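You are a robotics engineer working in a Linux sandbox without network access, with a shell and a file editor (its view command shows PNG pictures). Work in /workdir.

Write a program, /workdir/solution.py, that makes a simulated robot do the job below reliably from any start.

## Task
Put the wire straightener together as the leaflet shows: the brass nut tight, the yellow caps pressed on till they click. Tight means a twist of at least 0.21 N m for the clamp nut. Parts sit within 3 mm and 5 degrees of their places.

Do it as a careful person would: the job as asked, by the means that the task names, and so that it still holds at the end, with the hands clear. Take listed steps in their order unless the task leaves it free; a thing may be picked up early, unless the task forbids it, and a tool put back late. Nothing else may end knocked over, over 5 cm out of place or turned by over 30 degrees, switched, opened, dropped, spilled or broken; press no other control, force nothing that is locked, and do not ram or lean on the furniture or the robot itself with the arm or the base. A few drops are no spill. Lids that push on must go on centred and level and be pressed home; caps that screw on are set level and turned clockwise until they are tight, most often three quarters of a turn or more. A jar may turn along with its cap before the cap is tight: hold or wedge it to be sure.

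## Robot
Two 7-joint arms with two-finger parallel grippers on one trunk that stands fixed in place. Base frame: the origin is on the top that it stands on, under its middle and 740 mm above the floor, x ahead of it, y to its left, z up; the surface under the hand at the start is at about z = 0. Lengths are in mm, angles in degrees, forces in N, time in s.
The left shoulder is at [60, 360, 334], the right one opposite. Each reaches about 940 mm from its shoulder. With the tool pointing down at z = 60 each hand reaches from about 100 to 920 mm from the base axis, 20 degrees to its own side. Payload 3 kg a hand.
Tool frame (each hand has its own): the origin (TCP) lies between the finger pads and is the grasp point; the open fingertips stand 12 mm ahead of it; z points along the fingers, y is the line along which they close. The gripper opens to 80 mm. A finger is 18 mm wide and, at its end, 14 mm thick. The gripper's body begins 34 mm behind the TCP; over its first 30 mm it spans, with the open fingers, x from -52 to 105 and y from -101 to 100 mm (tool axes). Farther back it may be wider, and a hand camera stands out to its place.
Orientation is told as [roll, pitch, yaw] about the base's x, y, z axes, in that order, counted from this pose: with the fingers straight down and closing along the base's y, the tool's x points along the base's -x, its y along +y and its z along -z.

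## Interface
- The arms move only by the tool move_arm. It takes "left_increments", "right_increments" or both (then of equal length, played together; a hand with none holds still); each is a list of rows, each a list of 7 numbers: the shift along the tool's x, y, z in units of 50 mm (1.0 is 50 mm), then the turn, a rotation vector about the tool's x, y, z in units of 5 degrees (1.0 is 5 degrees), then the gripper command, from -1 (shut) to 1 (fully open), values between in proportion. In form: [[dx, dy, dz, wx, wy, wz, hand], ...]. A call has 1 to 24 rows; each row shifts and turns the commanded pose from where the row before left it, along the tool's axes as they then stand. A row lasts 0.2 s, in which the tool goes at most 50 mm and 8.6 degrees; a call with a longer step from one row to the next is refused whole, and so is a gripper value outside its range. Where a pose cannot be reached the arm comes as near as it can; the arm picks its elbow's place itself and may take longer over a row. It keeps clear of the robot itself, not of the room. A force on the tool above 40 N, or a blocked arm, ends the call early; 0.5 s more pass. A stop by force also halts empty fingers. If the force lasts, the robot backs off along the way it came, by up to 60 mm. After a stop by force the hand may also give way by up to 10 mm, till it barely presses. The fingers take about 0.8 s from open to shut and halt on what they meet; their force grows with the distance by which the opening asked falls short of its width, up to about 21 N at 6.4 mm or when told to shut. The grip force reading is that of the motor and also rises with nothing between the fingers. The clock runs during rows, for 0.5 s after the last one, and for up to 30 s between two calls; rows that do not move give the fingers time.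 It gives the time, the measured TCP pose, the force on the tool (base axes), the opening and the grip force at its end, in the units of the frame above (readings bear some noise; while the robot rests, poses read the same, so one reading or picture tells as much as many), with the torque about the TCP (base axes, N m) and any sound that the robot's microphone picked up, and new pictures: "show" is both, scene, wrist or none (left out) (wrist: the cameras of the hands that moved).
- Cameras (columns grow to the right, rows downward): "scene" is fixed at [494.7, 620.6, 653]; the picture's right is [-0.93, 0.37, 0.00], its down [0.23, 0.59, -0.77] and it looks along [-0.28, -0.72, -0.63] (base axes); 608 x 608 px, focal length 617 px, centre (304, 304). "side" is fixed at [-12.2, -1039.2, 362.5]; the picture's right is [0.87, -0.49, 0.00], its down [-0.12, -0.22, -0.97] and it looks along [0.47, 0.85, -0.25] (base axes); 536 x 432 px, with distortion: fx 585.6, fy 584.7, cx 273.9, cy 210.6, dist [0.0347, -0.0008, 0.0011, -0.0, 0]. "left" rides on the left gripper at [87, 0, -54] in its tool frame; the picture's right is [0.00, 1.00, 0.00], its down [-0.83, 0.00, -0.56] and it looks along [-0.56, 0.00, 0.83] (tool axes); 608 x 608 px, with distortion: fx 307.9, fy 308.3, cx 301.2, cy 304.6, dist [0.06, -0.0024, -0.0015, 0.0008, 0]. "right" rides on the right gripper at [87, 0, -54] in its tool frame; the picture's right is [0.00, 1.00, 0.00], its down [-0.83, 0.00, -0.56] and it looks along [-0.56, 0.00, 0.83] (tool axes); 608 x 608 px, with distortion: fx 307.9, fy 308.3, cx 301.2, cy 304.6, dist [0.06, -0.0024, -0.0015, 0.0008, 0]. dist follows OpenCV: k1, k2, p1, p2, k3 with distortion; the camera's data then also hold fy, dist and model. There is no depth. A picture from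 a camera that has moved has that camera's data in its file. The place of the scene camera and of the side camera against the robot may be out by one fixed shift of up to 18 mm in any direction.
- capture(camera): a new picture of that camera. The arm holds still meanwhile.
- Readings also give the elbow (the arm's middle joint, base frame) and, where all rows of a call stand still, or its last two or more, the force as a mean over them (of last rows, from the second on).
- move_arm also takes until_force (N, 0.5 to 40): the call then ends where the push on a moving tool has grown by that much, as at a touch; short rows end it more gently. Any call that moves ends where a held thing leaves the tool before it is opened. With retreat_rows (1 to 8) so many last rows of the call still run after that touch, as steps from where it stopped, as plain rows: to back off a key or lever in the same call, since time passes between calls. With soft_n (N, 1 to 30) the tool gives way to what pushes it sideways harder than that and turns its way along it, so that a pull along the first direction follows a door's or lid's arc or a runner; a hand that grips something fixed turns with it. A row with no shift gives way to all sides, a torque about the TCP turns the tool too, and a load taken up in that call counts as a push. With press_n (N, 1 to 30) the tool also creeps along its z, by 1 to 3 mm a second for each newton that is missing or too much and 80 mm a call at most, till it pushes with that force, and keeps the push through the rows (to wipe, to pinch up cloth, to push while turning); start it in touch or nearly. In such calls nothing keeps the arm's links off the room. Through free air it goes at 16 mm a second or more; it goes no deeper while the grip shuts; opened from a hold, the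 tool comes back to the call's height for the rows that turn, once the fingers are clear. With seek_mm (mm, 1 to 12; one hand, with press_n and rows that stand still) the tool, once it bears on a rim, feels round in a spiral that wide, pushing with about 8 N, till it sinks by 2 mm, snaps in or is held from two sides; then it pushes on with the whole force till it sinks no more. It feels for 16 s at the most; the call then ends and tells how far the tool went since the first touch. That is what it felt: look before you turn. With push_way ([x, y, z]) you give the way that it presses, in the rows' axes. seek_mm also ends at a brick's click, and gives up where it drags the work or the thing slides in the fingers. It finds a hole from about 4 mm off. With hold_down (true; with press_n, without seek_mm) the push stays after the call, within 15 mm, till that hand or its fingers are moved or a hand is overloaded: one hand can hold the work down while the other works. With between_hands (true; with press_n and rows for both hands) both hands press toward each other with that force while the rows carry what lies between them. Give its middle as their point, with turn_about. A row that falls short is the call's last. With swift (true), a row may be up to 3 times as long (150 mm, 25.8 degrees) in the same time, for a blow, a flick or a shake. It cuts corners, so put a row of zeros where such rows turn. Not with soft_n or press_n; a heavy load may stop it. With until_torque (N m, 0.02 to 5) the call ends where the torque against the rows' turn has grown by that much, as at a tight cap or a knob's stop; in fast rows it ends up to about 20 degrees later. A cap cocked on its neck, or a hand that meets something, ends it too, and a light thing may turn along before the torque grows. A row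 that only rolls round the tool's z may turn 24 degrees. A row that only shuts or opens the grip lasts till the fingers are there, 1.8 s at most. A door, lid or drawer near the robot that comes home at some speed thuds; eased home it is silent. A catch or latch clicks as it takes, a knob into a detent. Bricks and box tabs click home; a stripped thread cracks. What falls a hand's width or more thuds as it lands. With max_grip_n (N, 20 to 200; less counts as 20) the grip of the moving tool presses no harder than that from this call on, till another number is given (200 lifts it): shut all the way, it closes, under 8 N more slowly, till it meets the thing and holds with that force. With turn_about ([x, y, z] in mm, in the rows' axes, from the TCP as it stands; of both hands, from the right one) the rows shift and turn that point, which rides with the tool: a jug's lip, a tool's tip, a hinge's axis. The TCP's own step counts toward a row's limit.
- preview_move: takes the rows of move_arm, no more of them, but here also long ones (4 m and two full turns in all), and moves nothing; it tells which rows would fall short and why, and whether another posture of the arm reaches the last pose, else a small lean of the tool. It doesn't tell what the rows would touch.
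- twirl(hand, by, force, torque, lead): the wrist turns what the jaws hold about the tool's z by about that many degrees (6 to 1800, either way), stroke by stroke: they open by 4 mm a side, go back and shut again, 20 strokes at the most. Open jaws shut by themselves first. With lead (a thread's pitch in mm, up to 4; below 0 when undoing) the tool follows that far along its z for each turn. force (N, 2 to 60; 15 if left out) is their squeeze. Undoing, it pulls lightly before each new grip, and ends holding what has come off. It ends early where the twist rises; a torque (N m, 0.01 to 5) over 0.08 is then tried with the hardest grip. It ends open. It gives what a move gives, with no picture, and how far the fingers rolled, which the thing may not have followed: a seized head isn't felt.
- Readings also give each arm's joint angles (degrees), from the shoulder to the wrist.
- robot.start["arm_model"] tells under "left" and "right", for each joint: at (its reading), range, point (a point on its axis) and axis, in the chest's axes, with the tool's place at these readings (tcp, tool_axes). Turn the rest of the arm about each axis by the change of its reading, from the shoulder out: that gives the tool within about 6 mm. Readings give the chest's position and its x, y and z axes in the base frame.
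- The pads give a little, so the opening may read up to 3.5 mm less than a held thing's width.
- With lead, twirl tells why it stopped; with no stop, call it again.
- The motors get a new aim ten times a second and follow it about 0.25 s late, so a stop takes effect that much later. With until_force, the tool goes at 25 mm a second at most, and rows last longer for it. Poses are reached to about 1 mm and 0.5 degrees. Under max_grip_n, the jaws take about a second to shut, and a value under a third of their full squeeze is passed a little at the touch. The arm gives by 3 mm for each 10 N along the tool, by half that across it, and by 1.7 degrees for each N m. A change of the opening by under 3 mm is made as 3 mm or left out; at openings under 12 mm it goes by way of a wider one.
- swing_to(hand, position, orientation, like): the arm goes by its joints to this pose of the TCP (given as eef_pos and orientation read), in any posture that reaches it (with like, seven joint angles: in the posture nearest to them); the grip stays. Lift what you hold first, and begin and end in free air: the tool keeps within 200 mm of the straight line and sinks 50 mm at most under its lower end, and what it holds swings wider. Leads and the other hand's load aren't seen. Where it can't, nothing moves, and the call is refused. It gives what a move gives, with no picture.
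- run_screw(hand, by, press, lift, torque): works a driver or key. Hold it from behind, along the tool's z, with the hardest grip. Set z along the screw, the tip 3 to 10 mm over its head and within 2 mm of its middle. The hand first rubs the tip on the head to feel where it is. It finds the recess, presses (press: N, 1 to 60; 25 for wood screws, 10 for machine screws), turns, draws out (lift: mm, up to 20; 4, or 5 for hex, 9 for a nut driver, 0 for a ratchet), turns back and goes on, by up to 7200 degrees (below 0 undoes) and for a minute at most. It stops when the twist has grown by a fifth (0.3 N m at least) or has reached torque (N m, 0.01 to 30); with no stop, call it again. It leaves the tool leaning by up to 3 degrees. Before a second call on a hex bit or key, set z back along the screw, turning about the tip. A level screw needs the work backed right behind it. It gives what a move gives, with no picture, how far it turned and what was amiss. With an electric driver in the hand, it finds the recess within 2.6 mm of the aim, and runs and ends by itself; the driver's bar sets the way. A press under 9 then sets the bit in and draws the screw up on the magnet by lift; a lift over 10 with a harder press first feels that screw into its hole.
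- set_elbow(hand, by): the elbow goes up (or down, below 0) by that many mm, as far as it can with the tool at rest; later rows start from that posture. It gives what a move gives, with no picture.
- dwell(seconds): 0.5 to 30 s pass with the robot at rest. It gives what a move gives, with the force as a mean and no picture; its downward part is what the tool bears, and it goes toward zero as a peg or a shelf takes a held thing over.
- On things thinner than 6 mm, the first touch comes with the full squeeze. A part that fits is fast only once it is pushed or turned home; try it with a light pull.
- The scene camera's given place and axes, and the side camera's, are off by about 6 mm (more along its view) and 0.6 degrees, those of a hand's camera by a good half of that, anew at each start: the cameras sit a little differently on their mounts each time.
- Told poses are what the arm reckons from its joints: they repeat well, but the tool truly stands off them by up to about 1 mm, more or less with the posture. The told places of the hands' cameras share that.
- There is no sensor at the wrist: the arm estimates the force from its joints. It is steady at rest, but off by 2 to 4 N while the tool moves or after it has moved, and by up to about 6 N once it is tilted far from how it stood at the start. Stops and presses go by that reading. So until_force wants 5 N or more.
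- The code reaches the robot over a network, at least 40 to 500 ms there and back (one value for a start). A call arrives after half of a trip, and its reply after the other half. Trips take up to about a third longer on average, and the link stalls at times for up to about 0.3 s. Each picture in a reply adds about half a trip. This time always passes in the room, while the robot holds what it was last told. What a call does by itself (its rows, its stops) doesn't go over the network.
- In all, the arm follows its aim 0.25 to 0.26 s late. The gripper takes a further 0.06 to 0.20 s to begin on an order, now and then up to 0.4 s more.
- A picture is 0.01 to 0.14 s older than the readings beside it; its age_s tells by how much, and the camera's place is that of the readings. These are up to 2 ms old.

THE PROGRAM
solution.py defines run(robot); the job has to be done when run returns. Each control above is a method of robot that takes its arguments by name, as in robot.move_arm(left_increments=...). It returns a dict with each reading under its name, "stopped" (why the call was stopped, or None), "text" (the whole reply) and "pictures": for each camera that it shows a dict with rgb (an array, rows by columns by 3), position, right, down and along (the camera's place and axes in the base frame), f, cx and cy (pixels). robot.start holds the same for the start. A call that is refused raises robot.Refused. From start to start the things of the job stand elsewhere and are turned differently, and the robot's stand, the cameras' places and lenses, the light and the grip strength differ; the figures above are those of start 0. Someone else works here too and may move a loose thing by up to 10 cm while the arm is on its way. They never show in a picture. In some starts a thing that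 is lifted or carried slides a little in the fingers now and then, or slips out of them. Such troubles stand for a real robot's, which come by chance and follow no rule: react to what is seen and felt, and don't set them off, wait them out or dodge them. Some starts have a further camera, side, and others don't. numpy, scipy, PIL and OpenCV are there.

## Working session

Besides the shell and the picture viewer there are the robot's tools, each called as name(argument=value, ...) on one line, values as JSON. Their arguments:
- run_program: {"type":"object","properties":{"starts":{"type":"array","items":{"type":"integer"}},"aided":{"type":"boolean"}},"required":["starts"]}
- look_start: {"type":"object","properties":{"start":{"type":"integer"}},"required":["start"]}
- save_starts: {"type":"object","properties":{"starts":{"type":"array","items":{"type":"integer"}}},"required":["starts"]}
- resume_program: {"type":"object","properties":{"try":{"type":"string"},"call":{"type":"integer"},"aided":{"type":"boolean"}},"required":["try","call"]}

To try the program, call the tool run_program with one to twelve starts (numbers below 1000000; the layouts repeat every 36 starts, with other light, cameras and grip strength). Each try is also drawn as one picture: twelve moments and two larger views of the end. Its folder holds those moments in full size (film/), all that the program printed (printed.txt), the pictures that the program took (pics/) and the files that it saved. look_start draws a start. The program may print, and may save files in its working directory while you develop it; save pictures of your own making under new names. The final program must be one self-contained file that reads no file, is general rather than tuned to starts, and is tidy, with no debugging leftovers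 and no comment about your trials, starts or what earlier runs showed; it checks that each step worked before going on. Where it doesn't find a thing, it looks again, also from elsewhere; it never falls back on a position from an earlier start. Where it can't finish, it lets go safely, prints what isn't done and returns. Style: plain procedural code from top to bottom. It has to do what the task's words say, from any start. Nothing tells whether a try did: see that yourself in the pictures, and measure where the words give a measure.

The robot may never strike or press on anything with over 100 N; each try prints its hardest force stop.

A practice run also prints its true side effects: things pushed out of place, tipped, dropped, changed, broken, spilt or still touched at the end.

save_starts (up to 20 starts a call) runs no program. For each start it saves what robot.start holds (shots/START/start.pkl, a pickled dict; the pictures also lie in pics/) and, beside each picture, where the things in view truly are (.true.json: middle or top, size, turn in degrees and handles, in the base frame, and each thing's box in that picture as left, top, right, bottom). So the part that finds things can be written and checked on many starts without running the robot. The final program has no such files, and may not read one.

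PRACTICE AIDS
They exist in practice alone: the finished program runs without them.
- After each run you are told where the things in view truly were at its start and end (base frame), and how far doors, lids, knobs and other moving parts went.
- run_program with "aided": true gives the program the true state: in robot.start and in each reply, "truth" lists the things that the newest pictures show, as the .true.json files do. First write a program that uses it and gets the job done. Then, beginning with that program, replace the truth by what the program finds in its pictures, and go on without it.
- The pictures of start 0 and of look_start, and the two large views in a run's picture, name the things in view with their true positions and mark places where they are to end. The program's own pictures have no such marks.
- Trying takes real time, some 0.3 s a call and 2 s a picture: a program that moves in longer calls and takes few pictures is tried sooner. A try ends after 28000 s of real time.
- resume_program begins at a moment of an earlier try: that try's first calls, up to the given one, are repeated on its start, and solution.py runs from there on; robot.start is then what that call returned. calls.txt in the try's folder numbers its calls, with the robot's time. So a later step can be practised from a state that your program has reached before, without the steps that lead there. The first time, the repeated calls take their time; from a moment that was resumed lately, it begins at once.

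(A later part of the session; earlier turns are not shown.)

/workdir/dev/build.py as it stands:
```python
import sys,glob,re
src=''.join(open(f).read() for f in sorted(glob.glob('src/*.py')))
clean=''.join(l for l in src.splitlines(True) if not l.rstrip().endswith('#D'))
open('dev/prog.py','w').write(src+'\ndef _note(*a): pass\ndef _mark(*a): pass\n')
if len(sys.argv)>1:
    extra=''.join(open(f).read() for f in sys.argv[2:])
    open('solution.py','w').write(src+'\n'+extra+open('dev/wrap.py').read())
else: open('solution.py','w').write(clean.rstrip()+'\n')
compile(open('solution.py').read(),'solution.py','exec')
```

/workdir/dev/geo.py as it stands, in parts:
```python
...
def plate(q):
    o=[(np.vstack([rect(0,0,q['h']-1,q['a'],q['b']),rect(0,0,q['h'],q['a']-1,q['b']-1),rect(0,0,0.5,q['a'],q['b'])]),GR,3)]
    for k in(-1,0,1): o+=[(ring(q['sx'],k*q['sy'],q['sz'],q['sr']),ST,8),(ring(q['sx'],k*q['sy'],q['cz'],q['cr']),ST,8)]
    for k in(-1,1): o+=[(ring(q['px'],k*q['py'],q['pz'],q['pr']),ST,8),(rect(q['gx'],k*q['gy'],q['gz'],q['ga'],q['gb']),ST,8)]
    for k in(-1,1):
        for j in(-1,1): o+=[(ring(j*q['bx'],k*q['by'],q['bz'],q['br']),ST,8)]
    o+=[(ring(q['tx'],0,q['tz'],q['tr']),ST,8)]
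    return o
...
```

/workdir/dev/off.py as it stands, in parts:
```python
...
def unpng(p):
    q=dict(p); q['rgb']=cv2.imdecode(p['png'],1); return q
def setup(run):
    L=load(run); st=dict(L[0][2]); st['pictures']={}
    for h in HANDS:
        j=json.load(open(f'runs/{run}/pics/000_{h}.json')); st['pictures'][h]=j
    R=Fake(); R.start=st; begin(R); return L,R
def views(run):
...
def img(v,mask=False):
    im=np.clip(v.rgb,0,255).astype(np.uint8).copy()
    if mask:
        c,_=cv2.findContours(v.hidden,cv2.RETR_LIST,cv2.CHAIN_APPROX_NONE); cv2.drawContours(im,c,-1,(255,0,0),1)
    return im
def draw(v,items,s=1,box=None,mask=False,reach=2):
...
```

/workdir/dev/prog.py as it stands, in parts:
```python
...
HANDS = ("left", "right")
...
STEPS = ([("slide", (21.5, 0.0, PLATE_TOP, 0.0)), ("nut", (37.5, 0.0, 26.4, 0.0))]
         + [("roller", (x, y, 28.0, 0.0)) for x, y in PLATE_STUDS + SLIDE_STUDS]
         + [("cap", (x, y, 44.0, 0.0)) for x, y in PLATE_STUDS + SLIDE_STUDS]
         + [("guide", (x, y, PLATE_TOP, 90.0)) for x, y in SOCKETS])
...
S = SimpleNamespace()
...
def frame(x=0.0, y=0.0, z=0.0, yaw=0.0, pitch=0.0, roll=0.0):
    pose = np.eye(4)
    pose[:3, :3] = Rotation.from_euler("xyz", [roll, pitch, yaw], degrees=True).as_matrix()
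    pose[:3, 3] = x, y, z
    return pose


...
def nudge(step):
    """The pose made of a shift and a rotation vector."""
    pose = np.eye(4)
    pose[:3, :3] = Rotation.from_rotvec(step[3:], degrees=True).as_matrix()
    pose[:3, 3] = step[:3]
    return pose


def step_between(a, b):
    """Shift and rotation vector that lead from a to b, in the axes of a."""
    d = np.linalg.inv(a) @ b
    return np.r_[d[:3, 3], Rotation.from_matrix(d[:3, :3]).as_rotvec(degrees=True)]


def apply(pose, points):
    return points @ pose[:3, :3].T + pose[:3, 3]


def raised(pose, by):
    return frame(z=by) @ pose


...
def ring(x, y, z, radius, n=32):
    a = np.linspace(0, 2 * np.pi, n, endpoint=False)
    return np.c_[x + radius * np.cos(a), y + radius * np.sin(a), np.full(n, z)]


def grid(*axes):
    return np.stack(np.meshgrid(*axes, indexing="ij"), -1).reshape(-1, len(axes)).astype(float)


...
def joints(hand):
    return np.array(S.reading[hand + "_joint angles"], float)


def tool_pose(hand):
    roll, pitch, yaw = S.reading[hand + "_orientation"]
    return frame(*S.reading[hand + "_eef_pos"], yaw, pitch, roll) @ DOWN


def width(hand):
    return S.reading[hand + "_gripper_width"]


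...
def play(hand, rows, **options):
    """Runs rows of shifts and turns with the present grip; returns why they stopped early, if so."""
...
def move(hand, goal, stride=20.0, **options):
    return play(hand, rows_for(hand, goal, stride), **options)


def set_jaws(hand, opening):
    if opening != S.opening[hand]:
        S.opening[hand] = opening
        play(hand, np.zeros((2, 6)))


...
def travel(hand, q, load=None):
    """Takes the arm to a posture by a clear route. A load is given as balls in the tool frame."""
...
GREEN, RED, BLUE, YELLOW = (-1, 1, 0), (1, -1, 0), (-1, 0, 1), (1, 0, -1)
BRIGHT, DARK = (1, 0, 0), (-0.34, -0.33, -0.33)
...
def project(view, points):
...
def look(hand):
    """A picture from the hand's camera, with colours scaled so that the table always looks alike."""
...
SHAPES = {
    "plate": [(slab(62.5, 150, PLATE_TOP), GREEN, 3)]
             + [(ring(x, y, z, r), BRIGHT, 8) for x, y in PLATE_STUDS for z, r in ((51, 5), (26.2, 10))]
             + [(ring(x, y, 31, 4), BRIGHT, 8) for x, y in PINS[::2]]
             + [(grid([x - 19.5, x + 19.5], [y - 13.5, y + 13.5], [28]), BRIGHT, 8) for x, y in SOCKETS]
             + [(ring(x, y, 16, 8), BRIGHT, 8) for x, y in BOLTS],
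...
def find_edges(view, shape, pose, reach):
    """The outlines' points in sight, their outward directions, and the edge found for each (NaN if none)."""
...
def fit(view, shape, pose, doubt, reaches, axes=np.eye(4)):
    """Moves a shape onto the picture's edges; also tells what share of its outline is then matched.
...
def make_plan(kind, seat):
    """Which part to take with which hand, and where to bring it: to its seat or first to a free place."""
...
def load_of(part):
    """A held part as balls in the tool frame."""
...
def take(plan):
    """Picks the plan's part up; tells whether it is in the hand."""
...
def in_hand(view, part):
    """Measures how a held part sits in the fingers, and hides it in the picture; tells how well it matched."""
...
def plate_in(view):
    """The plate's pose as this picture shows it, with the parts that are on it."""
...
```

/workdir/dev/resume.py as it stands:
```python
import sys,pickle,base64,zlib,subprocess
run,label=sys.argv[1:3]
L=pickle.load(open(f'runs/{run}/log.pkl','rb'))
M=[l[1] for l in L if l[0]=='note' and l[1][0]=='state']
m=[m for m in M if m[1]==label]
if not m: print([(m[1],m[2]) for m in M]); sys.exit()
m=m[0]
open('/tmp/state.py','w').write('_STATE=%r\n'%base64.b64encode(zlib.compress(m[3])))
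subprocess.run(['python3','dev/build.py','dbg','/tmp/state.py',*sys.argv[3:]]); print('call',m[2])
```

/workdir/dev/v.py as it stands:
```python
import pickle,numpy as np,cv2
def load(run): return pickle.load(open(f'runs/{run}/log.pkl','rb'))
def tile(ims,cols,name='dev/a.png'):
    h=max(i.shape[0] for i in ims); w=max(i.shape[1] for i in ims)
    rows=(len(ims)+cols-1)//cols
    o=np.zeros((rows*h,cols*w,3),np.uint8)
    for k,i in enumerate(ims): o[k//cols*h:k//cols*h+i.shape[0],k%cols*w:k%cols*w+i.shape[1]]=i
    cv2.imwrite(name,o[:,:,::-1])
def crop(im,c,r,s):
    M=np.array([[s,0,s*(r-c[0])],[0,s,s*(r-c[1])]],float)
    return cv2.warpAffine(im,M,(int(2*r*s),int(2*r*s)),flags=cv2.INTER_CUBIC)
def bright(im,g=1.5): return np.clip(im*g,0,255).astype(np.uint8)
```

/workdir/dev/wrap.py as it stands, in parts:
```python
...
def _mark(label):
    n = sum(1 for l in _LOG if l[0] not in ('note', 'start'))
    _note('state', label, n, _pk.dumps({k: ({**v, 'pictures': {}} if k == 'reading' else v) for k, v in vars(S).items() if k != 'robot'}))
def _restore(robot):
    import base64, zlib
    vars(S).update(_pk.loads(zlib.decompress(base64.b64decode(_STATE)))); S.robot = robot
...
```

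run_program(starts=[4])

```text
start 4: the program ran to its end; ended at 178 s after 121 calls; force stops 0; side effects: ws slide is still touched; picture: runs/014_start4/film.png
truly, at the start (base frame, mm): roller slide middle [298.0, -389.0, 19.0], turned -111.0 degrees; grooved roller middle [230.0, 86.0, 8.0], turned -128.0 degrees; grooved roller middle [424.0, 58.0, 8.0], turned -19.0 degrees; grooved roller middle [174.0, 245.0, 8.0], turned 139.0 degrees; grooved roller middle [370.0, 130.0, 8.0], turned 164.0 degrees; grooved roller middle [511.0, 188.0, 8.0], turned -68.0 degrees; wire guide middle [363.0, 40.0, 17.0], turned -130.0 degrees; wire guide middle [272.0, 218.0, 17.0], turned 144.0 degrees; clamp nut middle [482.0, -544.0, 18.0], turned -136.0 degrees; stud cap middle [172.0, -168.0, 8.0], turned -26.0 degrees; stud cap middle [466.0, -412.0, 8.0], turned -26.0 degrees; stud cap middle [171.0, -217.0, 8.0], turned 24.0 degrees; stud cap middle [404.0, -142.0, 8.0], turned 80.0 degrees; stud cap middle [443.0, -92.0, 8.0], turned 151.0 degrees; leaflet middle [612.0, -132.0, 133.0], turned -89.0 degrees
truly, at the end (base frame, mm): roller slide middle [344.0, -150.0, 63.0], turned -90.0 degrees; grooved roller middle [230.0, 86.0, 8.0], turned -128.0 degrees; grooved roller middle [424.0, 58.0, 8.0], turned -19.0 degrees; grooved roller middle [174.0, 245.0, 8.0], turned 139.0 degrees; grooved roller middle [370.0, 130.0, 8.0], turned 164.0 degrees; grooved roller middle [511.0, 188.0, 8.0], turned -68.0 degrees; wire guide middle [363.0, 40.0, 17.0], turned -130.0 degrees; wire guide middle [272.0, 218.0, 17.0], turned 144.0 degrees; clamp nut middle [482.0, -544.0, 18.0], turned -136.0 degrees; stud cap middle [172.0, -168.0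, 8.0], turned -26.0 degrees; stud cap middle [466.0, -412.0, 8.0], turned -26.0 degrees; stud cap middle [171.0, -217.0, 8.0], turned 24.0 degrees; stud cap middle [404.0, -142.0, 8.0], turned 80.0 degrees; stud cap middle [443.0, -92.0, 8.0], turned 151.0 degrees; leaflet middle [612.0, -132.0, 133.0], turned -89.0 degrees
   mount right [-0.2  0.9  0.4  0.   0.   0.1] rms 0.21
   mount left [3.9 1.1 1.3 0.  0.  0.1] rms 0.4
None
left 15.673301913553512 True
    relocate slide 0.82 [ 0.8 -1.1 -0.3  0.   0.   0. ]
    relocate slide 0.79 [-0.  -0.1  0.1  0.   0.  -0.1]
    grip 73.8 38.4
True
    in hand 0.65 [ 0.24 -0.23 -0.16  0.03  0.16  0.32]
    plate 0.74 [ 0.28 -0.14  0.03  0.   -0.01  0.04]
    in hand 0.67 [-0.44 -0.05  0.41  0.02  0.06  0.05]
    plate 0.62 [ 0.4  -0.19  0.18  0.05  0.04  0.03]
real 159 s, cpu 9 s
```

```bash
cd /workdir; sed -i "s/if l\[0\] not in ('note', 'start'))/if l[0] not in ('note', 'start') and not isinstance(l[2], str))/" dev/wrap.py; python3 dev/resume.py 014_start4 x; cat >> dev/off.py <<'E'
def state(run,label):
    m=[l[1] for l in load(run) if l[0]=='note' and l[1][0]=='state' and l[1][1]==label][0]
    d=pickle.loads(m[3]); vars(S).update(d); return m[2]
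E
cat > /tmp/a.py <<'E'
import sys; sys.path.insert(0,'dev')
from off import *
V=views('014_start4'); state('014_start4','above'); part=S.held[0]
ims=[img(V[-3],True)]
for v in V[-2:]:
    in_hand(v,part); P=plate_in(v); ims.append(draw(v,[('plate',P)],mask=True))
tile(ims,3)
E
python3 /tmp/a.py
```

```text
[('surveyed', 106), ('above', 121)]
    in hand 0.65 [ 0.4  -0.01 -0.38  0.06 -0.04  0.03]
    plate 0.73 [ 0.28 -0.14  0.03  0.   -0.01  0.04]
    in hand 0.63 [-0.42  0.    0.38  0.01  0.08  0.03]
    plate 0.62 [ 0.4  -0.19  0.18  0.05  0.04  0.03]
```

View /workdir/dev/a.png

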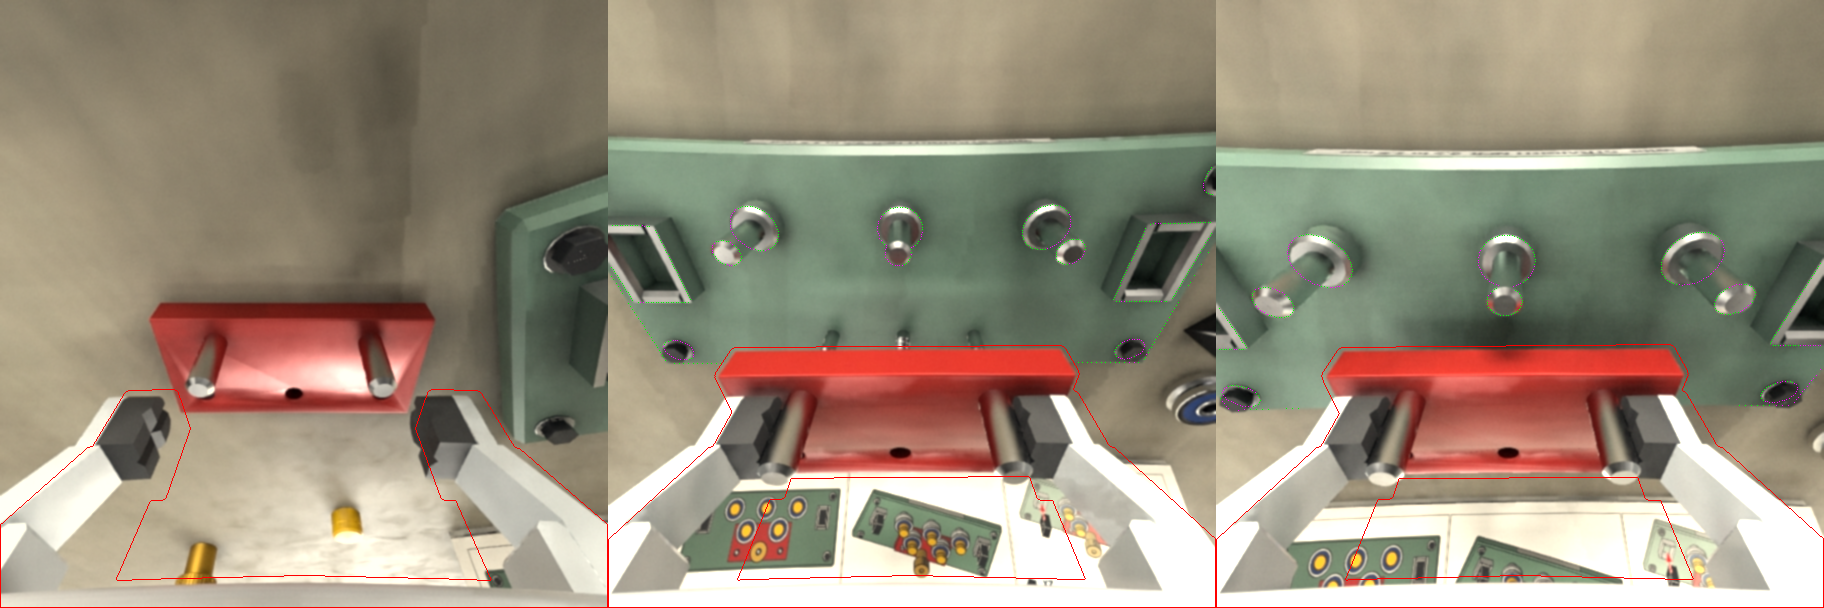

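```bash
cd /workdir; cat > dev/t3.py <<'E'
def rep(tag):
    h=S.hand; r=S.reading
    print(tag,step_between(S.goal,tool_pose(h)).round(1),'F',r[h+'_wrist_force'],'T',r[h+'_torque'],'w',width(h),r['stopped'],[l for l in r['text'].split('\n') if not l.startswith(('left_','right_','chest','clock'))],r['clock'])
def run(robot):
    _restore(robot); np.set_printoptions(suppress=True); h=S.hand; rep('0')
    for up in (22,18,14,10,6,3,1):
        move(h,raised(S.goal,up),4,until_force=10); rep(up)
    play(h,np.zeros((5,6)),press_n=10); rep('press')
    set_jaws(h,80); rep('open'); move(h,raised(S.goal,50)); 
    part=S.held[0]; part.pose=S.plate@frame(*STEPS[0][1]); S.fitted.append(part); S.held=[]
    v=look(h); P=plate_in(v); pose,sh=fit(v,SHAPES['slide'],part.pose,[3,3,3,2,2,2],[8,4,2]); print(sh,step_between(P,pose).round(2)); _mark('slide')
    kind,seat=STEPS[1]; seat=frame(*seat)
    for i in range(3):
        plan=make_plan(kind,seat); print(plan.hand,plan.cost,plan.spot is None)
        if take(plan): break
    hand,part=plan.hand,plan.part
    print(travel(hand,plan.put.q,load_of(part)))
    turn=frame(yaw=plan.put.turn-plan.take.turn)
    for up in (25,):
        v=look(hand); in_hand(v,part); P=plate_in(v)
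        move(hand,raised(P@seat@turn@part.grip,up),10)
    v=look(hand); in_hand(v,part); P=plate_in(v); S.goal=P@seat@turn@part.grip; S.hand=hand
    _mark('above')
E
python3 dev/resume.py 014_start4 above dev/t3.py
```

```text
call 121
```

resume_program(try="014_start4", call=121)

```text
start 4: the program ran to its end; ended at 215 s after 29 calls; force stops 0; side effects: ws knob is still touched; picture: runs/015_start4/film.png
truly, at the start (base frame, mm): roller slide middle [298.0, -389.0, 19.0], turned -111.0 degrees; grooved roller middle [230.0, 86.0, 8.0], turned -128.0 degrees; grooved roller middle [424.0, 58.0, 8.0], turned -19.0 degrees; grooved roller middle [174.0, 245.0, 8.0], turned 139.0 degrees; grooved roller middle [370.0, 130.0, 8.0], turned 164.0 degrees; grooved roller middle [511.0, 188.0, 8.0], turned -68.0 degrees; wire guide middle [363.0, 40.0, 17.0], turned -130.0 degrees; wire guide middle [272.0, 218.0, 17.0], turned 144.0 degrees; clamp nut middle [482.0, -544.0, 18.0], turned -136.0 degrees; stud cap middle [172.0, -168.0, 8.0], turned -26.0 degrees; stud cap middle [466.0, -412.0, 8.0], turned -26.0 degrees; stud cap middle [171.0, -217.0, 8.0], turned 24.0 degrees; stud cap middle [404.0, -142.0, 8.0], turned 80.0 degrees; stud cap middle [443.0, -92.0, 8.0], turned 151.0 degrees; leaflet middle [612.0, -132.0, 133.0], turned -89.0 degrees
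truly, at the end (base frame, mm): roller slide middle [344.0, -150.0, 35.0], turned -90.0 degrees; grooved roller middle [230.0, 86.0, 8.0], turned -128.0 degrees; grooved roller middle [424.0, 58.0, 8.0], turned -19.0 degrees; grooved roller middle [174.0, 245.0, 8.0], turned 139.0 degrees; grooved roller middle [370.0, 130.0, 8.0], turned 164.0 degrees; grooved roller middle [511.0, 188.0, 8.0], turned -68.0 degrees; wire guide middle [363.0, 40.0, 17.0], turned -130.0 degrees; wire guide middle [272.0, 218.0, 17.0], turned 144.0 degrees; clamp nut middle [360.0, -150.0, 69.0], turned -31.0 degrees; stud cap middle [172.0, -168.0, 8.0], turned -26.0 degrees; stud cap middle [466.0, -412.0, 8.0], turned -26.0 degrees; stud cap middle [171.0, -217.0, 8.0], turned 24.0 degrees; stud cap middle [404.0, -142.0, 8.0], turned 80.0 degrees; stud cap middle [443.0, -92.0, 8.0], turned 151.0 degrees; leaflet middle [612.0, -132.0, 133.0], turned -89.0 degrees
0 [ -0.2  -0.6 -30.2  -0.2   0.   -0.1] F [0.1, 1.2, -1.8] T [-0.07, 0.21, 0.18] w 73.8 None ["left joints allow a turn about the tool's z of: [310.0, -90.0]"] 178.2
22 [  0.5   0.  -22.7  -0.2   0.   -0. ] F [-0.5, 1.1, -0.8] T [0.02, 0.1, 0.14] w 73.8 None ["left joints allow a turn about the tool's z of: [310.0, -90.0]"] 179.7
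18 [  0.4   0.4 -17.8   0.3   0.   -0. ] F [0.1, 0.6, -0.7] T [0.08, 0.28, -0.03] w 73.8 None ["left joints allow a turn about the tool's z of: [310.0, -90.0]"] 180.7
14 [ -0.2  -0.2 -14.1   0.2   0.   -0.1] F [-2.7, 1.5, 0.2] T [0.07, 0.36, 0.15] w 73.8 None ["left joints allow a turn about the tool's z of: [310.0, -90.0]"] 181.6
10 [ 0.  -0.1 -9.9 -0.3 -0.1 -0.1] F [-3.2, 1.1, -0.2] T [-0.1, 0.26, 0.22] w 73.8 None ["left joints allow a turn about the tool's z of: [310.0, -90.0]"] 182.6
6 [-0.1  0.1 -5.6  0.2  0.2  0.3] F [-1.8, 1.2, -1.8] T [-0.1, 0.17, 0.24] w 73.8 None ["left joints allow a turn about the tool's z of: [310.0, -90.0]"] 183.4
3 [ 0.1  0.2 -2.9 -0.  -0.2 -0. ] F [-2.2, 0.5, -0.8] T [-0.18, 0.2, 0.18] w 73.8 None ["left joints allow a turn about the tool's z of: [310.0, -90.0]"] 184.3
1 [ 0.  -0.4 -2.1 -0.  -0.1 -0. ] F [-2.4, 0.9, -0.5] T [-0.29, 0.23, 0.06] w 73.8 None ["left joints allow a turn about the tool's z of: [310.0, -90.0]"] 185.1
press [ 0.  -0.5 -1.8  0.1 -0.3 -0. ] F [-2.1, 2.1, 5.2] T [-0.27, 0.09, 0.01] w 73.8 None ["left joints allow a turn about the tool's z of: [310.0, -90.0]"] 186.7
open [ 0.  -0.3 -1.9 -0.  -0.3  0.1] F [-0.2, 1.1, 0.9] T [-0.08, 0.12, 0.05] w 80.1 None ["left joints allow a turn about the tool's z of: [310.0, -90.0]"] 188.4
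    plate 0.44 [ 0.36 -0.18  0.1   0.06 -0.13 -0.03]
0.8360655737704918 [21.76 -0.28 16.13  0.03 -0.07  0.01]
right 33.25395762792645 True
    relocate nut 0.79 [-0.3 -0.4  0.5  0.   0.  -0. ]
    relocate nut 0.74 [-0.5 -0.   0.4  0.   0.  -0. ]
    grip 30.8 37.5
True
    in hand 0.56 [-0.11  0.01 -0.33 -0.47 -0.67  0.  ]
    plate 0.6 [ 0.32 -0.28  1.12 -0.04 -0.04 -0.08]
    in hand 0.55 [ 0.14 -0.07 -0.12  0.04 -0.06 -0.  ]
    plate 0.62 [ 0.29 -0.5   1.05 -0.17 -0.08  0.02]
real 42 s, cpu 2 s
```

```bash
cd /workdir; cat > dev/rep.py <<'E'
def rep(tag):
    h=S.hand; r=S.reading
    print(tag,step_between(S.goal,tool_pose(h)).round(1),'F',r[h+'_wrist_force'],'T',r[h+'_torque'][2],'w',width(h),r['stopped'],[l for l in r['text'].split('\n') if not l.startswith(('left','right','chest','clock'))],r['clock'])
E
cat > dev/t4.py <<'E'
def run(robot):
    _restore(robot); np.set_printoptions(suppress=True); h=S.hand; rep('0'); print(joints(h))
    for up in (18,14,10,7,4,1):
        s=move(h,raised(S.goal,up),2,until_force=8); rep(up)
        if s: break
    play(h,np.zeros((5,6)),press_n=6); rep('press'); look(h); _mark('on')
    for i in range(4):
        S.reading=robot.twirl(hand=h,by=180,force=15,torque=0.27,lead=1.5); rep('twirl'); print(joints(h)[6], list(S.reading))if i==0 else 0
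        look(h)
E
python3 dev/resume.py 015_start4 above dev/rep.py dev/t4.py; tail -1 runs/015_start4/calls.txt
```

```text
call 29
150 214.8 s capture
```

```bash
cd /workdir; python3 - <<'E'
s=open('dev/resume.py').read()
s=s.replace("print('call',m[2])","off=int(open(f'runs/{run}/calls.txt').read().strip().split('\\n')[-1].split()[0])-sum(1 for l in L if l[0] not in('note','start') and not isinstance(l[2],str)); print('call',m[2]+off)")
open('dev/resume.py','w').write(s)
E
python3 dev/resume.py 015_start4 above dev/rep.py dev/t4.py
```

```text
call 150
```

resume_program(try="015_start4", call=150)

```text
start 4: the program ran to its end; ended at 307 s after 14 calls; force stops 0; side effects: none; picture: runs/016_start4/film.png
truly, at the start (base frame, mm): roller slide middle [298.0, -389.0, 19.0], turned -111.0 degrees; grooved roller middle [230.0, 86.0, 8.0], turned -128.0 degrees; grooved roller middle [424.0, 58.0, 8.0], turned -19.0 degrees; grooved roller middle [174.0, 245.0, 8.0], turned 139.0 degrees; grooved roller middle [370.0, 130.0, 8.0], turned 164.0 degrees; grooved roller middle [511.0, 188.0, 8.0], turned -68.0 degrees; wire guide middle [363.0, 40.0, 17.0], turned -130.0 degrees; wire guide middle [272.0, 218.0, 17.0], turned 144.0 degrees; clamp nut middle [482.0, -544.0, 18.0], turned -136.0 degrees; stud cap middle [172.0, -168.0, 8.0], turned -26.0 degrees; stud cap middle [466.0, -412.0, 8.0], turned -26.0 degrees; stud cap middle [171.0, -217.0, 8.0], turned 24.0 degrees; stud cap middle [404.0, -142.0, 8.0], turned 80.0 degrees; stud cap middle [443.0, -92.0, 8.0], turned 151.0 degrees; leaflet middle [612.0, -132.0, 133.0], turned -89.0 degrees
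truly, at the end (base frame, mm): roller slide middle [344.0, -150.0, 35.0], turned -90.0 degrees; grooved roller middle [230.0, 86.0, 8.0], turned -128.0 degrees; grooved roller middle [424.0, 58.0, 8.0], turned -19.0 degrees; grooved roller middle [174.0, 245.0, 8.0], turned 139.0 degrees; grooved roller middle [370.0, 130.0, 8.0], turned 164.0 degrees; grooved roller middle [511.0, 188.0, 8.0], turned -68.0 degrees; wire guide middle [363.0, 40.0, 17.0], turned -130.0 degrees; wire guide middle [272.0, 218.0, 17.0], turned 144.0 degrees; clamp nut middle [360.0, -150.0, 51.0], turned -31.0 degrees; stud cap middle [172.0, -168.0, 8.0], turned -26.0 degrees; stud cap middle [466.0, -412.0, 8.0], turned -26.0 degrees; stud cap middle [171.0, -217.0, 8.0], turned 24.0 degrees; stud cap middle [404.0, -142.0, 8.0], turned 80.0 degrees; stud cap middle [443.0, -92.0, 8.0], turned 151.0 degrees; leaflet middle [612.0, -132.0, 133.0], turned -89.0 degrees
0 [  0.8  -0.5 -24.9  -0.3  -0.2   0. ] F [-0.1, 0.3, -1.4] T 0.07 w 30.8 None [] 214.7
[ 19.7   4.4  14.2 161.3  -5.3  15.2 -36.4]
18 [ -0.6  -0.7 -17.5   0.2  -0.1   0. ] F [-0.8, 0.4, -1.4] T 0.05 w 30.8 None [] 217.0
14 [  0.4  -0.3 -13.8   0.2  -0.1   0.1] F [-0.4, 0.2, -0.6] T 0.11 w 30.8 None [] 218.1
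10 [  0.1   0.  -10.8   0.2  -0.2   0.1] F [0.2, -0.1, -1.4] T -0.04 w 30.8 None [] 219.1
7 [ 0.5  0.  -9.8 -0.  -0.1 -0.1] F [-0.3, -0.6, -3.0] T -0.01 w 30.8 stopped in row 2 (right hand): the force on the tool changed by as much as was asked; the commanded pose now lies on the row's line, as far along as the tool got ["stopped in row 2 (right hand): the force on the tool changed by as much as was asked; the commanded pose now lies on the row's line, as far along as the tool got"] 220.2
press [ 0.5  0.  -9.8 -0.   0.  -0.1] F [-2.3, -2.3, 6.2] T 0.02 w 30.8 None [] 221.8
twirl [  0.6  -0.1  -6.8  -0.2   0.4 179.8] F [0.2, 0.5, 0.5] T 0.09 w 47.9 None ['fingers rolled: 180.0', 'strokes: 2'] 230.9
119.8 ['stopped', 'text', 'clock', 'left_eef_pos', 'left_orientation', 'left_wrist_force', 'left_mean force', 'left_torque', 'left_gripper_width', 'left_grip_force', 'left_joint angles', 'left_elbow', 'right_eef_pos', 'right_orientation', 'right_wrist_force', 'right_mean force', 'right_torque', 'right_gripper_width', 'right_grip_force', 'right_joint angles', 'right_elbow', 'chest position', 'chest axes', 'fingers rolled', 'strokes', 'pictures']
twirl [  0.5  -0.1  -6.1  -0.6   0.5 179.9] F [0.0, -1.3, -0.9] T 0.06 w 48.3 None ['fingers rolled: 180.0', 'strokes: 3'] 256.3
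twirl [   0.4   -0.3   -5.2    0.9   -0.8 -179.9] F [0.2, -0.2, 0.2] T 0.08 w 48.3 None ['fingers rolled: 180.0', 'strokes: 3'] 281.6
twirl [   0.8    0.1   -4.7    1.2   -0.5 -179.7] F [-0.5, 0.0, -1.8] T 0.05 w 48.3 None ['fingers rolled: 180.0', 'strokes: 3'] 306.9
real 105 s, cpu 1 s
```

```bash
cd /workdir; cat >> dev/off.py <<'E'
def rviews(run,parent,label):
    """views of a resumed run"""
    L,R=setup('013_start0'); state(parent,label); L=load(run); out=[]
    for i,(name,kw,r) in enumerate(L[1:],1):
        if name=='capture' and kw['camera'] in HANDS:
            R.capture=lambda camera,r=r:{'pictures':{camera:unpng(r['pictures'][camera])}}
            v=look(kw['camera']); v.i=i; v.reading=S.reading; out.append(v)
        elif isinstance(r,dict) and 'left_eef_pos' in r: S.reading=r
    return out
E
cat > /tmp/a.py <<'E'
import sys; sys.path.insert(0,'dev')
from off import *
V=rviews('016_start4','015_start4','above'); ims=[]
for v in V:
    P=plate_in(v); n,s=fit(v,SHAPES['nut'],P@frame(37.5,0,35),[.3,.3,4,0,0,0],[10,6,3,2]); print(s,step_between(P,n),step_between(P,v.tool)[:3])
    ims.append(draw(v,[('nut',n)],2,130))
tile(ims[:3],3)
E
python3 /tmp/a.py; cat > dev/t4.py <<'E'
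def run(robot):
    _restore(robot); np.set_printoptions(suppress=True); h=S.hand; rep('0')
    for i in range(3):
        S.reading=robot.twirl(hand=h,by=1800,force=15,torque=0.3,lead=1.5); rep('twirl'); print(joints(h)[6])
        look(h)
        if S.reading['strokes']<6 and i: break
    _mark('tight')
E
python3 dev/resume.py 016_start4 on dev/rep.py dev/t4.py
```

```text
    plate 0.5 [-0.02 -0.44  1.11 -0.07 -0.06  0.05]
0.6564885496183206 [37.59 -0.31 35.84 -0.    0.   -0.  ] [37.72  0.07 67.58]
    plate 0.36 [-0.07 -0.81  0.89 -0.04 -0.26 -0.28]
0.37628865979381443 [37.85  0.24 35.21  0.   -0.    0.  ] [38.09  0.6  64.66]
    plate 0.35 [ 0.08 -0.67  0.69 -0.02 -0.23 -0.27]
0.3402061855670103 [37.77  0.14 34.68 -0.   -0.    0.  ] [37.91  0.46 64.18]
    plate 0.35 [ 0.03 -0.64  0.75  0.02 -0.27 -0.33]
0.36082474226804123 [37.78  0.22 33.92 -0.    0.    0.  ] [38.31  0.62 63.19]
    plate 0.35 [-0.03 -0.61  0.82  0.08 -0.24 -0.27]
0.33505154639175255 [37.68  0.15 33.28  0.    0.   -0.  ] [37.83  0.31 62.64]
call 156
```

View /workdir/dev/a.png

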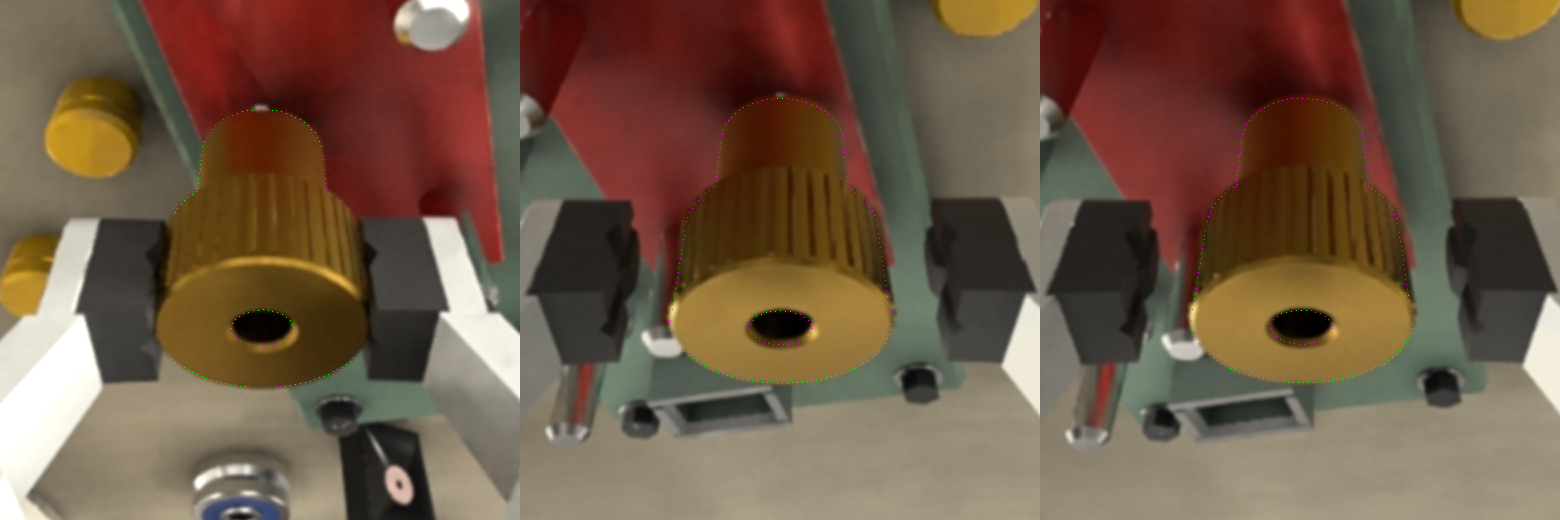

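```bash
cd /workdir; sed -i 's/lead=1.5/lead=1.25/' dev/t4.py; python3 dev/resume.py 016_start4 on dev/rep.py dev/t4.py
```

```text
call 156
```

resume_program(try="016_start4", call=156)

```text
start 4: the program ran to its end; ended at 419 s after 6 calls; force stops 0; side effects: none; picture: runs/017_start4/film.png
truly, at the start (base frame, mm): roller slide middle [298.0, -389.0, 19.0], turned -111.0 degrees; grooved roller middle [230.0, 86.0, 8.0], turned -128.0 degrees; grooved roller middle [424.0, 58.0, 8.0], turned -19.0 degrees; grooved roller middle [174.0, 245.0, 8.0], turned 139.0 degrees; grooved roller middle [370.0, 130.0, 8.0], turned 164.0 degrees; grooved roller middle [511.0, 188.0, 8.0], turned -68.0 degrees; wire guide middle [363.0, 40.0, 17.0], turned -130.0 degrees; wire guide middle [272.0, 218.0, 17.0], turned 144.0 degrees; clamp nut middle [482.0, -544.0, 18.0], turned -136.0 degrees; stud cap middle [172.0, -168.0, 8.0], turned -26.0 degrees; stud cap middle [466.0, -412.0, 8.0], turned -26.0 degrees; stud cap middle [171.0, -217.0, 8.0], turned 24.0 degrees; stud cap middle [404.0, -142.0, 8.0], turned 80.0 degrees; stud cap middle [443.0, -92.0, 8.0], turned 151.0 degrees; leaflet middle [612.0, -132.0, 133.0], turned -89.0 degrees
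truly, at the end (base frame, mm): roller slide middle [344.0, -150.0, 35.0], turned -90.0 degrees; grooved roller middle [230.0, 86.0, 8.0], turned -128.0 degrees; grooved roller middle [424.0, 58.0, 8.0], turned -19.0 degrees; grooved roller middle [174.0, 245.0, 8.0], turned 139.0 degrees; grooved roller middle [370.0, 130.0, 8.0], turned 164.0 degrees; grooved roller middle [511.0, 188.0, 8.0], turned -68.0 degrees; wire guide middle [363.0, 40.0, 17.0], turned -130.0 degrees; wire guide middle [272.0, 218.0, 17.0], turned 144.0 degrees; clamp nut middle [360.0, -150.0, 46.0], turned -40.0 degrees; stud cap middle [172.0, -168.0, 8.0], turned -26.0 degrees; stud cap middle [466.0, -412.0, 8.0], turned -26.0 degrees; stud cap middle [171.0, -217.0, 8.0], turned 24.0 degrees; stud cap middle [404.0, -142.0, 8.0], turned 80.0 degrees; stud cap middle [443.0, -92.0, 8.0], turned 151.0 degrees; leaflet middle [612.0, -132.0, 133.0], turned -89.0 degrees
0 [ 0.5  0.  -9.8 -0.   0.  -0.1] F [-2.3, -2.3, 6.2] T 0.02 w 30.8 None [] 221.8
twirl [   0.9   -0.2   -6.9   -0.2   -0.6 -169.7] F [-1.4, -0.6, 0.0] T 0.01 w 47.9 None ['fingers rolled: 1090.0', 'strokes: 7'] 290.5
118.9
twirl [   0.1   -0.1   -3.4   -0.    -0.9 -169.1] F [-1.1, -0.8, -0.1] T 0.05 w 47.9 None ['fingers rolled: 900.0', 'strokes: 6'] 356.2
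118.5
twirl [  0.8  -0.4  -5.9  -1.1  -0.1 125.8] F [0.4, -0.6, -1.5] T 0.08 w 47.9 the twist at the wrist rose to the torque asked for ['fingers rolled: 474.0', 'strokes: 7', 'stopped: the twist at the wrist rose to the torque asked for'] 418.5
68.7
real 224 s, cpu 0 s
```

```bash
cd /workdir; cat > dev/t4.py <<'E'
def run(robot):
    _restore(robot); np.set_printoptions(suppress=True); h=S.hand; S.opening[h]=48
    def T():
        t=[]
        for i in range(4): r=robot.dwell(seconds=0.5); t.append(r[h+'_torque'][2])
        return t
    print(T()); set_jaws(h,0); print(T(), robot.dwell(seconds=0.5)['text'].split('\n')[12:17])
    tot=0
    for a in [-3,-3,-3,-3,3,3,3,3,3,3,3,3,3,5,5,5,10,10,20,20]:
        play(h,[[0,0,0,0,0,a/5/4]]*4); tot+=a
        print(tot,S.reading[h+'_torque'][2],T()[:2],S.reading['stopped'],[l for l in S.reading['text'].split('\n') if not l.startswith(('left','right','chest','clock'))])
    set_jaws(h,48)
E
python3 dev/resume.py 017_start4 tight dev/rep.py dev/t4.py
```

```text
call 162
```

resume_program(try="017_start4", call=162)

```text
start 4: the program ran to its end; ended at 550 s after 111 calls; force stops 0; side effects: none; picture: runs/018_start4/film.png
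truly, at the start (base frame, mm): roller slide middle [298.0, -389.0, 19.0], turned -111.0 degrees; grooved roller middle [230.0, 86.0, 8.0], turned -128.0 degrees; grooved roller middle [424.0, 58.0, 8.0], turned -19.0 degrees; grooved roller middle [174.0, 245.0, 8.0], turned 139.0 degrees; grooved roller middle [370.0, 130.0, 8.0], turned 164.0 degrees; grooved roller middle [511.0, 188.0, 8.0], turned -68.0 degrees; wire guide middle [363.0, 40.0, 17.0], turned -130.0 degrees; wire guide middle [272.0, 218.0, 17.0], turned 144.0 degrees; clamp nut middle [482.0, -544.0, 18.0], turned -136.0 degrees; stud cap middle [172.0, -168.0, 8.0], turned -26.0 degrees; stud cap middle [466.0, -412.0, 8.0], turned -26.0 degrees; stud cap middle [171.0, -217.0, 8.0], turned 24.0 degrees; stud cap middle [404.0, -142.0, 8.0], turned 80.0 degrees; stud cap middle [443.0, -92.0, 8.0], turned 151.0 degrees; leaflet middle [612.0, -132.0, 133.0], turned -89.0 degrees
truly, at the end (base frame, mm): roller slide middle [344.0, -150.0, 35.0], turned -90.0 degrees; grooved roller middle [230.0, 86.0, 8.0], turned -128.0 degrees; grooved roller middle [424.0, 58.0, 8.0], turned -19.0 degrees; grooved roller middle [174.0, 245.0, 8.0], turned 139.0 degrees; grooved roller middle [370.0, 130.0, 8.0], turned 164.0 degrees; grooved roller middle [511.0, 188.0, 8.0], turned -68.0 degrees; wire guide middle [363.0, 40.0, 17.0], turned -130.0 degrees; wire guide middle [272.0, 218.0, 17.0], turned 144.0 degrees; clamp nut middle [360.0, -150.0, 46.0], turned -41.0 degrees; stud cap middle [172.0, -168.0, 8.0], turned -26.0 degrees; stud cap middle [466.0, -412.0, 8.0], turned -26.0 degrees; stud cap middle [171.0, -217.0, 8.0], turned 24.0 degrees; stud cap middle [404.0, -142.0, 8.0], turned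 80.0 degrees; stud cap middle [443.0, -92.0, 8.0], turned 151.0 degrees; leaflet middle [612.0, -132.0, 133.0], turned -89.0 degrees
[0.07, 0.07, 0.08, 0.07]
[0.13, 0.16, 0.16, 0.18] ['right_wrist_force: [0.0, -0.9, -1.5]', 'right_mean force: [0.43, -0.82, -1.45]', 'right_torque: [0.18, -0.13, 0.17]', 'right_gripper_width: 30.8', 'right_grip_force: 37.4']
-3 -0.17 [-0.04, 0.01] None []
-6 -0.47 [-0.35, -0.3] None []
-9 -0.09 [-0.05, -0.1] None []
-12 -0.04 [0.0, 0.07] None []
-9 0.24 [0.12, 0.1] None []
-6 0.33 [0.19, 0.07] None []
-3 0.33 [0.18, 0.14] None []
0 0.62 [0.45, 0.36] None []
3 0.58 [0.43, 0.33] None []
6 0.45 [0.26, 0.16] None []
9 0.34 [0.18, 0.1] None []
12 0.31 [0.24, 0.16] None []
15 0.27 [0.15, 0.06] None []
20 0.53 [0.5, 0.36] None []
25 0.48 [0.33, 0.27] None []
30 0.39 [0.26, 0.17] None []
40 0.62 [0.3, 0.19] None []
50 0.26 [0.08, -0.06] None []
70 0.34 [0.24, 0.24] None []
90 -0.02 [0.01, -0.01] None []
real 285 s, cpu 0 s
```

```bash
cd /workdir; ls src dev runs
cat > /tmp/a.py <<'E'
import sys; sys.path.insert(0,'dev')
from off import *
V=views('014_start4'); state('014_start4','above')
W=rviews('015_start4','014_start4','above')
a=img(V[-1]); b=img(V[-3]); c=img(W[0]); d=img(V[4])
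tile([crop(a,(290,275),55,4),crop(a,(70,280),55,4),crop(b,(550,300),110,2),crop(c,(300,330),110,2),crop(img(V[-2]),(290,330),55,4),crop(img(V[-2]),(545,290),73,3)],3)
E
python3 /tmp/a.py
```

```text
dev:
a.png
b.png
build.py
c.png
cam0.py
geo.pkl
geo.py
geo2.py
kin0.py
lay.pkl
lay.py
lib0.py
off.py
ov.py
ov0.png
ov1.png
ov2.png
plan_all.py
prog.py
rep.py
resume.py
t1.py
t2.py
t3.py
t4.py
v.py
wrap.py

runs:
003_start0
004_start0
005_start0
006_start0
007_start0
008_start0
009_start0
010_start0
011_start0
012_start0
012_start29
012_start6
013_start0
013_start1
013_start2
013_start3
013_start4
013_start5
014_start4
015_start4
016_start4
017_start4
018_start4

src:
10_head.py
20_arm.py
30_see.py
40_find.py
50_survey.py
60_plan.py
70_handle.py
90_run.py
```

View /workdir/dev/a.png

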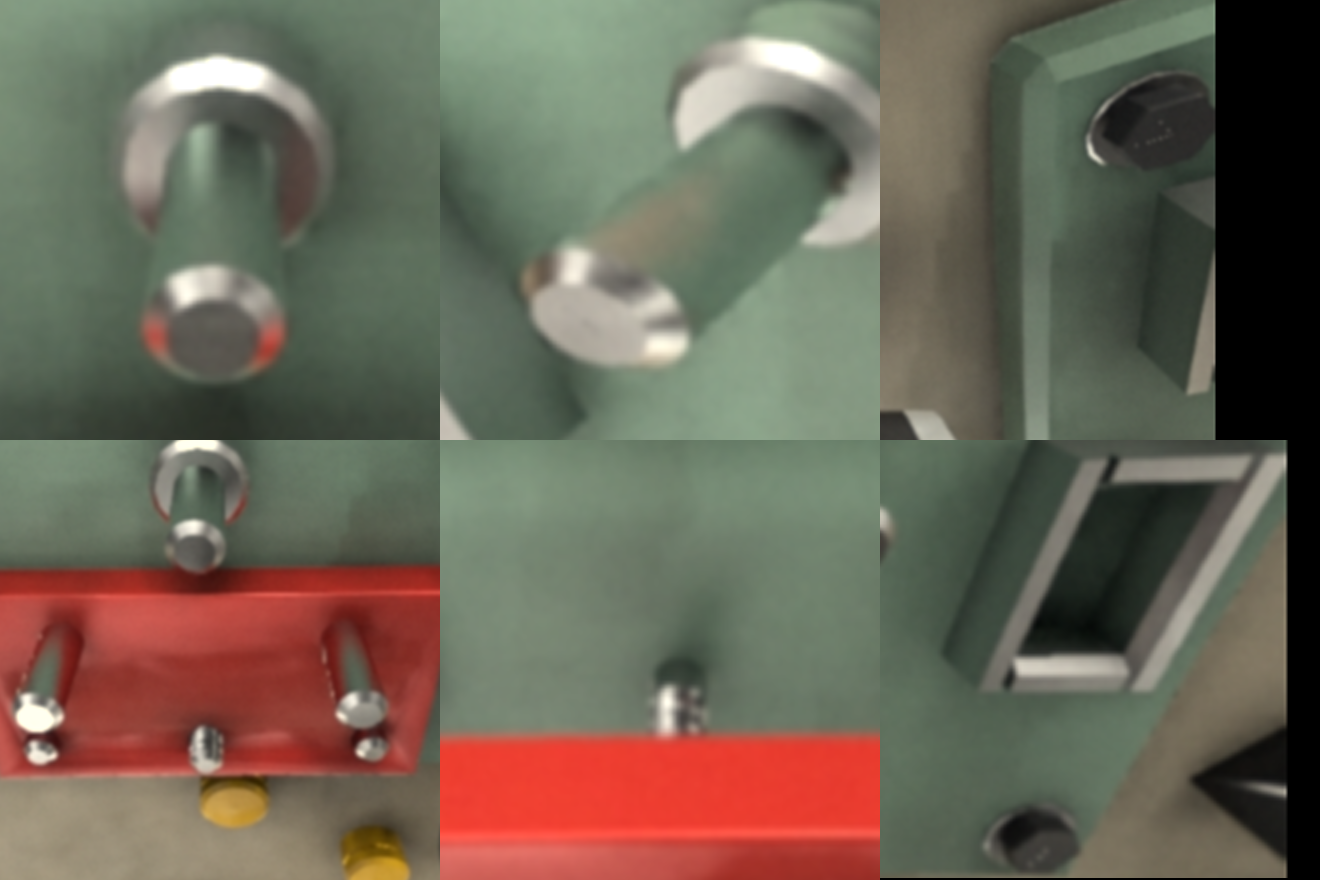

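```bash
cd /workdir; cat > dev/geo3.py <<'E'
import sys; sys.path.insert(0,'dev')
from off import *
def bundle(items,shape,par,free,doubt,reaches=(3,2,2)):
    """items: [view,pose,mount]; joint fit of shape parameters with free per-view poses"""
    for reach in reaches:
        H=np.eye(len(free))/4; g=np.zeros(len(free)); R=[]; K=[]
        for it in items:
            v,pose,m=it; S.mount[v.hand]=m; sh=shape(par); pose,share=fit(v,sh,pose,doubt,[reach]); it[1]=pose
            P,N,E=find_edges(v,sh,pose,reach); ok=~np.isnan(E[:,0]); P,N,E=P[ok],N[ok],E[ok]
            C=np.vstack([s[0] for s in sh]); own=np.concatenate([np.full(len(s[0]),k) for k,s in enumerate(sh)])
            near=np.argsort(cdist(P,C),1)[:,0]; K.append(own[near])
            def res(P,pose): return ((project(v,apply(pose,P))-E)*N).sum(1)
            r=res(P,pose); R.append(r)
            A=np.array([(res(P+(np.vstack([s[0] for s in shape({**par,k:par[k]+.01})])-C)[near],pose)-r)/.01 for k in free]).T
            B=np.array([(res(P,pose@nudge(u*doubt*1e-3))-r)/1e-3 for u in np.eye(6)]).T
            w=1/(1+(r/.5)**2); BB=np.linalg.inv((B.T*w)@B+np.eye(6)); AB=(A.T*w)@B
            H+=(A.T*w)@A-AB@BB@AB.T; g+=A.T@(w*r)-AB@BB@(B.T@(w*r))
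        for k,d in zip(free,-np.linalg.solve(H,g)): par[k]+=d
        R=np.concatenate(R);K=np.concatenate(K)
    print({k:round(float(par[k]),2) for k in free},'med',np.median(np.abs(R)).round(3)); print([(int((K==k).sum()),float(np.median(np.abs(R[K==k])).round(2))) for k in np.unique(K)])
def plate(q):
    a,b,c=q['a'],q['b'],q['c']
    o=[(np.vstack([grid([-a,a],[c-b,b-c],[q['z0'],q['h']-c]),grid([c-a,a-c],[-b,b],[q['z0'],q['h']-c]),grid([c-a,a-c],[c-b,b-c],[q['h']])]),GREEN,3)]
    for y in(-64,0,64): o+=[(np.vstack([ring(-31.5,y,q['sz'],q['sr']),ring(-31.5,y,53,q['sr2'])]),BRIGHT,8),(np.vstack([ring(-31.5,y,q['cz'],q['cr']),ring(-31.5,y,28,q['cr2'])]),BRIGHT,8)]
    for k in(-1,1): o+=[(ring(37.5,42*k,q['pz'],q['pr']),BRIGHT,8),(grid([q['gx']-q['ga'],q['gx']+q['ga']],[k*q['gy']-q['gb'],k*q['gy']+q['gb']],[q['gz']]),BRIGHT,8)]
    o+=[(ring(j*q['bx']+q['b0'],k*q['by'],q['bz'],q['br']),BRIGHT,8) for j in(-1,1) for k in(-1,1)]
    return o
if __name__=='__main__':
    items=[]
    for n in range(6):
        run='013_start%d'%n; V=views(run); vars(S).update([l[1][1] for l in load(run) if l[0]=='note'][0])
        for v in V:
            if v.tool[2,3]<250 and len(items)<12*(n+1):
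                p,s=fit(v,SHAPES['plate'],S.plate,[2,2,2,.3,.3,.3],[5,3]); items.append([v,p,S.mount[v.hand]])
    print(len(items))
    par=dict(a=62.5,b=150,c=3,z0=1,h=16,sz=51.5,sr=5,sr2=3.5,cz=26.5,cr=10,cr2=8.5,pz=31,pr=4,gx=-13.5,gy=118,ga=19.5,gb=13.5,gz=28,bx=48.5,b0=0,by=135.5,bz=17,br=8)
    bundle(items[::2],plate,par,[k for k in par if k not in('h','sr2','cr2')],np.array([.7,.7,.7,.1,.1,.1]),(3,2,2,2))
E
python3 dev/geo3.py
```

```text
72
{'a': 62.46, 'b': 149.91, 'c': 3.06, 'z0': 4.35, 'sz': 51.14, 'sr': 5.02, 'cz': 26.31, 'cr': 9.99, 'pz': 30.81, 'pr': 3.92, 'gx': -13.49, 'gy': 117.98, 'ga': 19.47, 'gb': 13.5, 'gz': 27.92, 'bx': 48.44, 'b0': -0.14, 'by': 135.35, 'bz': 16.77, 'br': 8.29} med 0.157
[(882, 0.22), (315, 0.17), (1209, 0.14), (238, 0.25), (975, 0.13), (291, 0.17), (1163, 0.12), (1312, 0.21), (2608, 0.09), (1299, 0.22), (1958, 0.1), (1173, 0.23), (1068, 0.23), (1593, 0.23), (1404, 0.2)]
```

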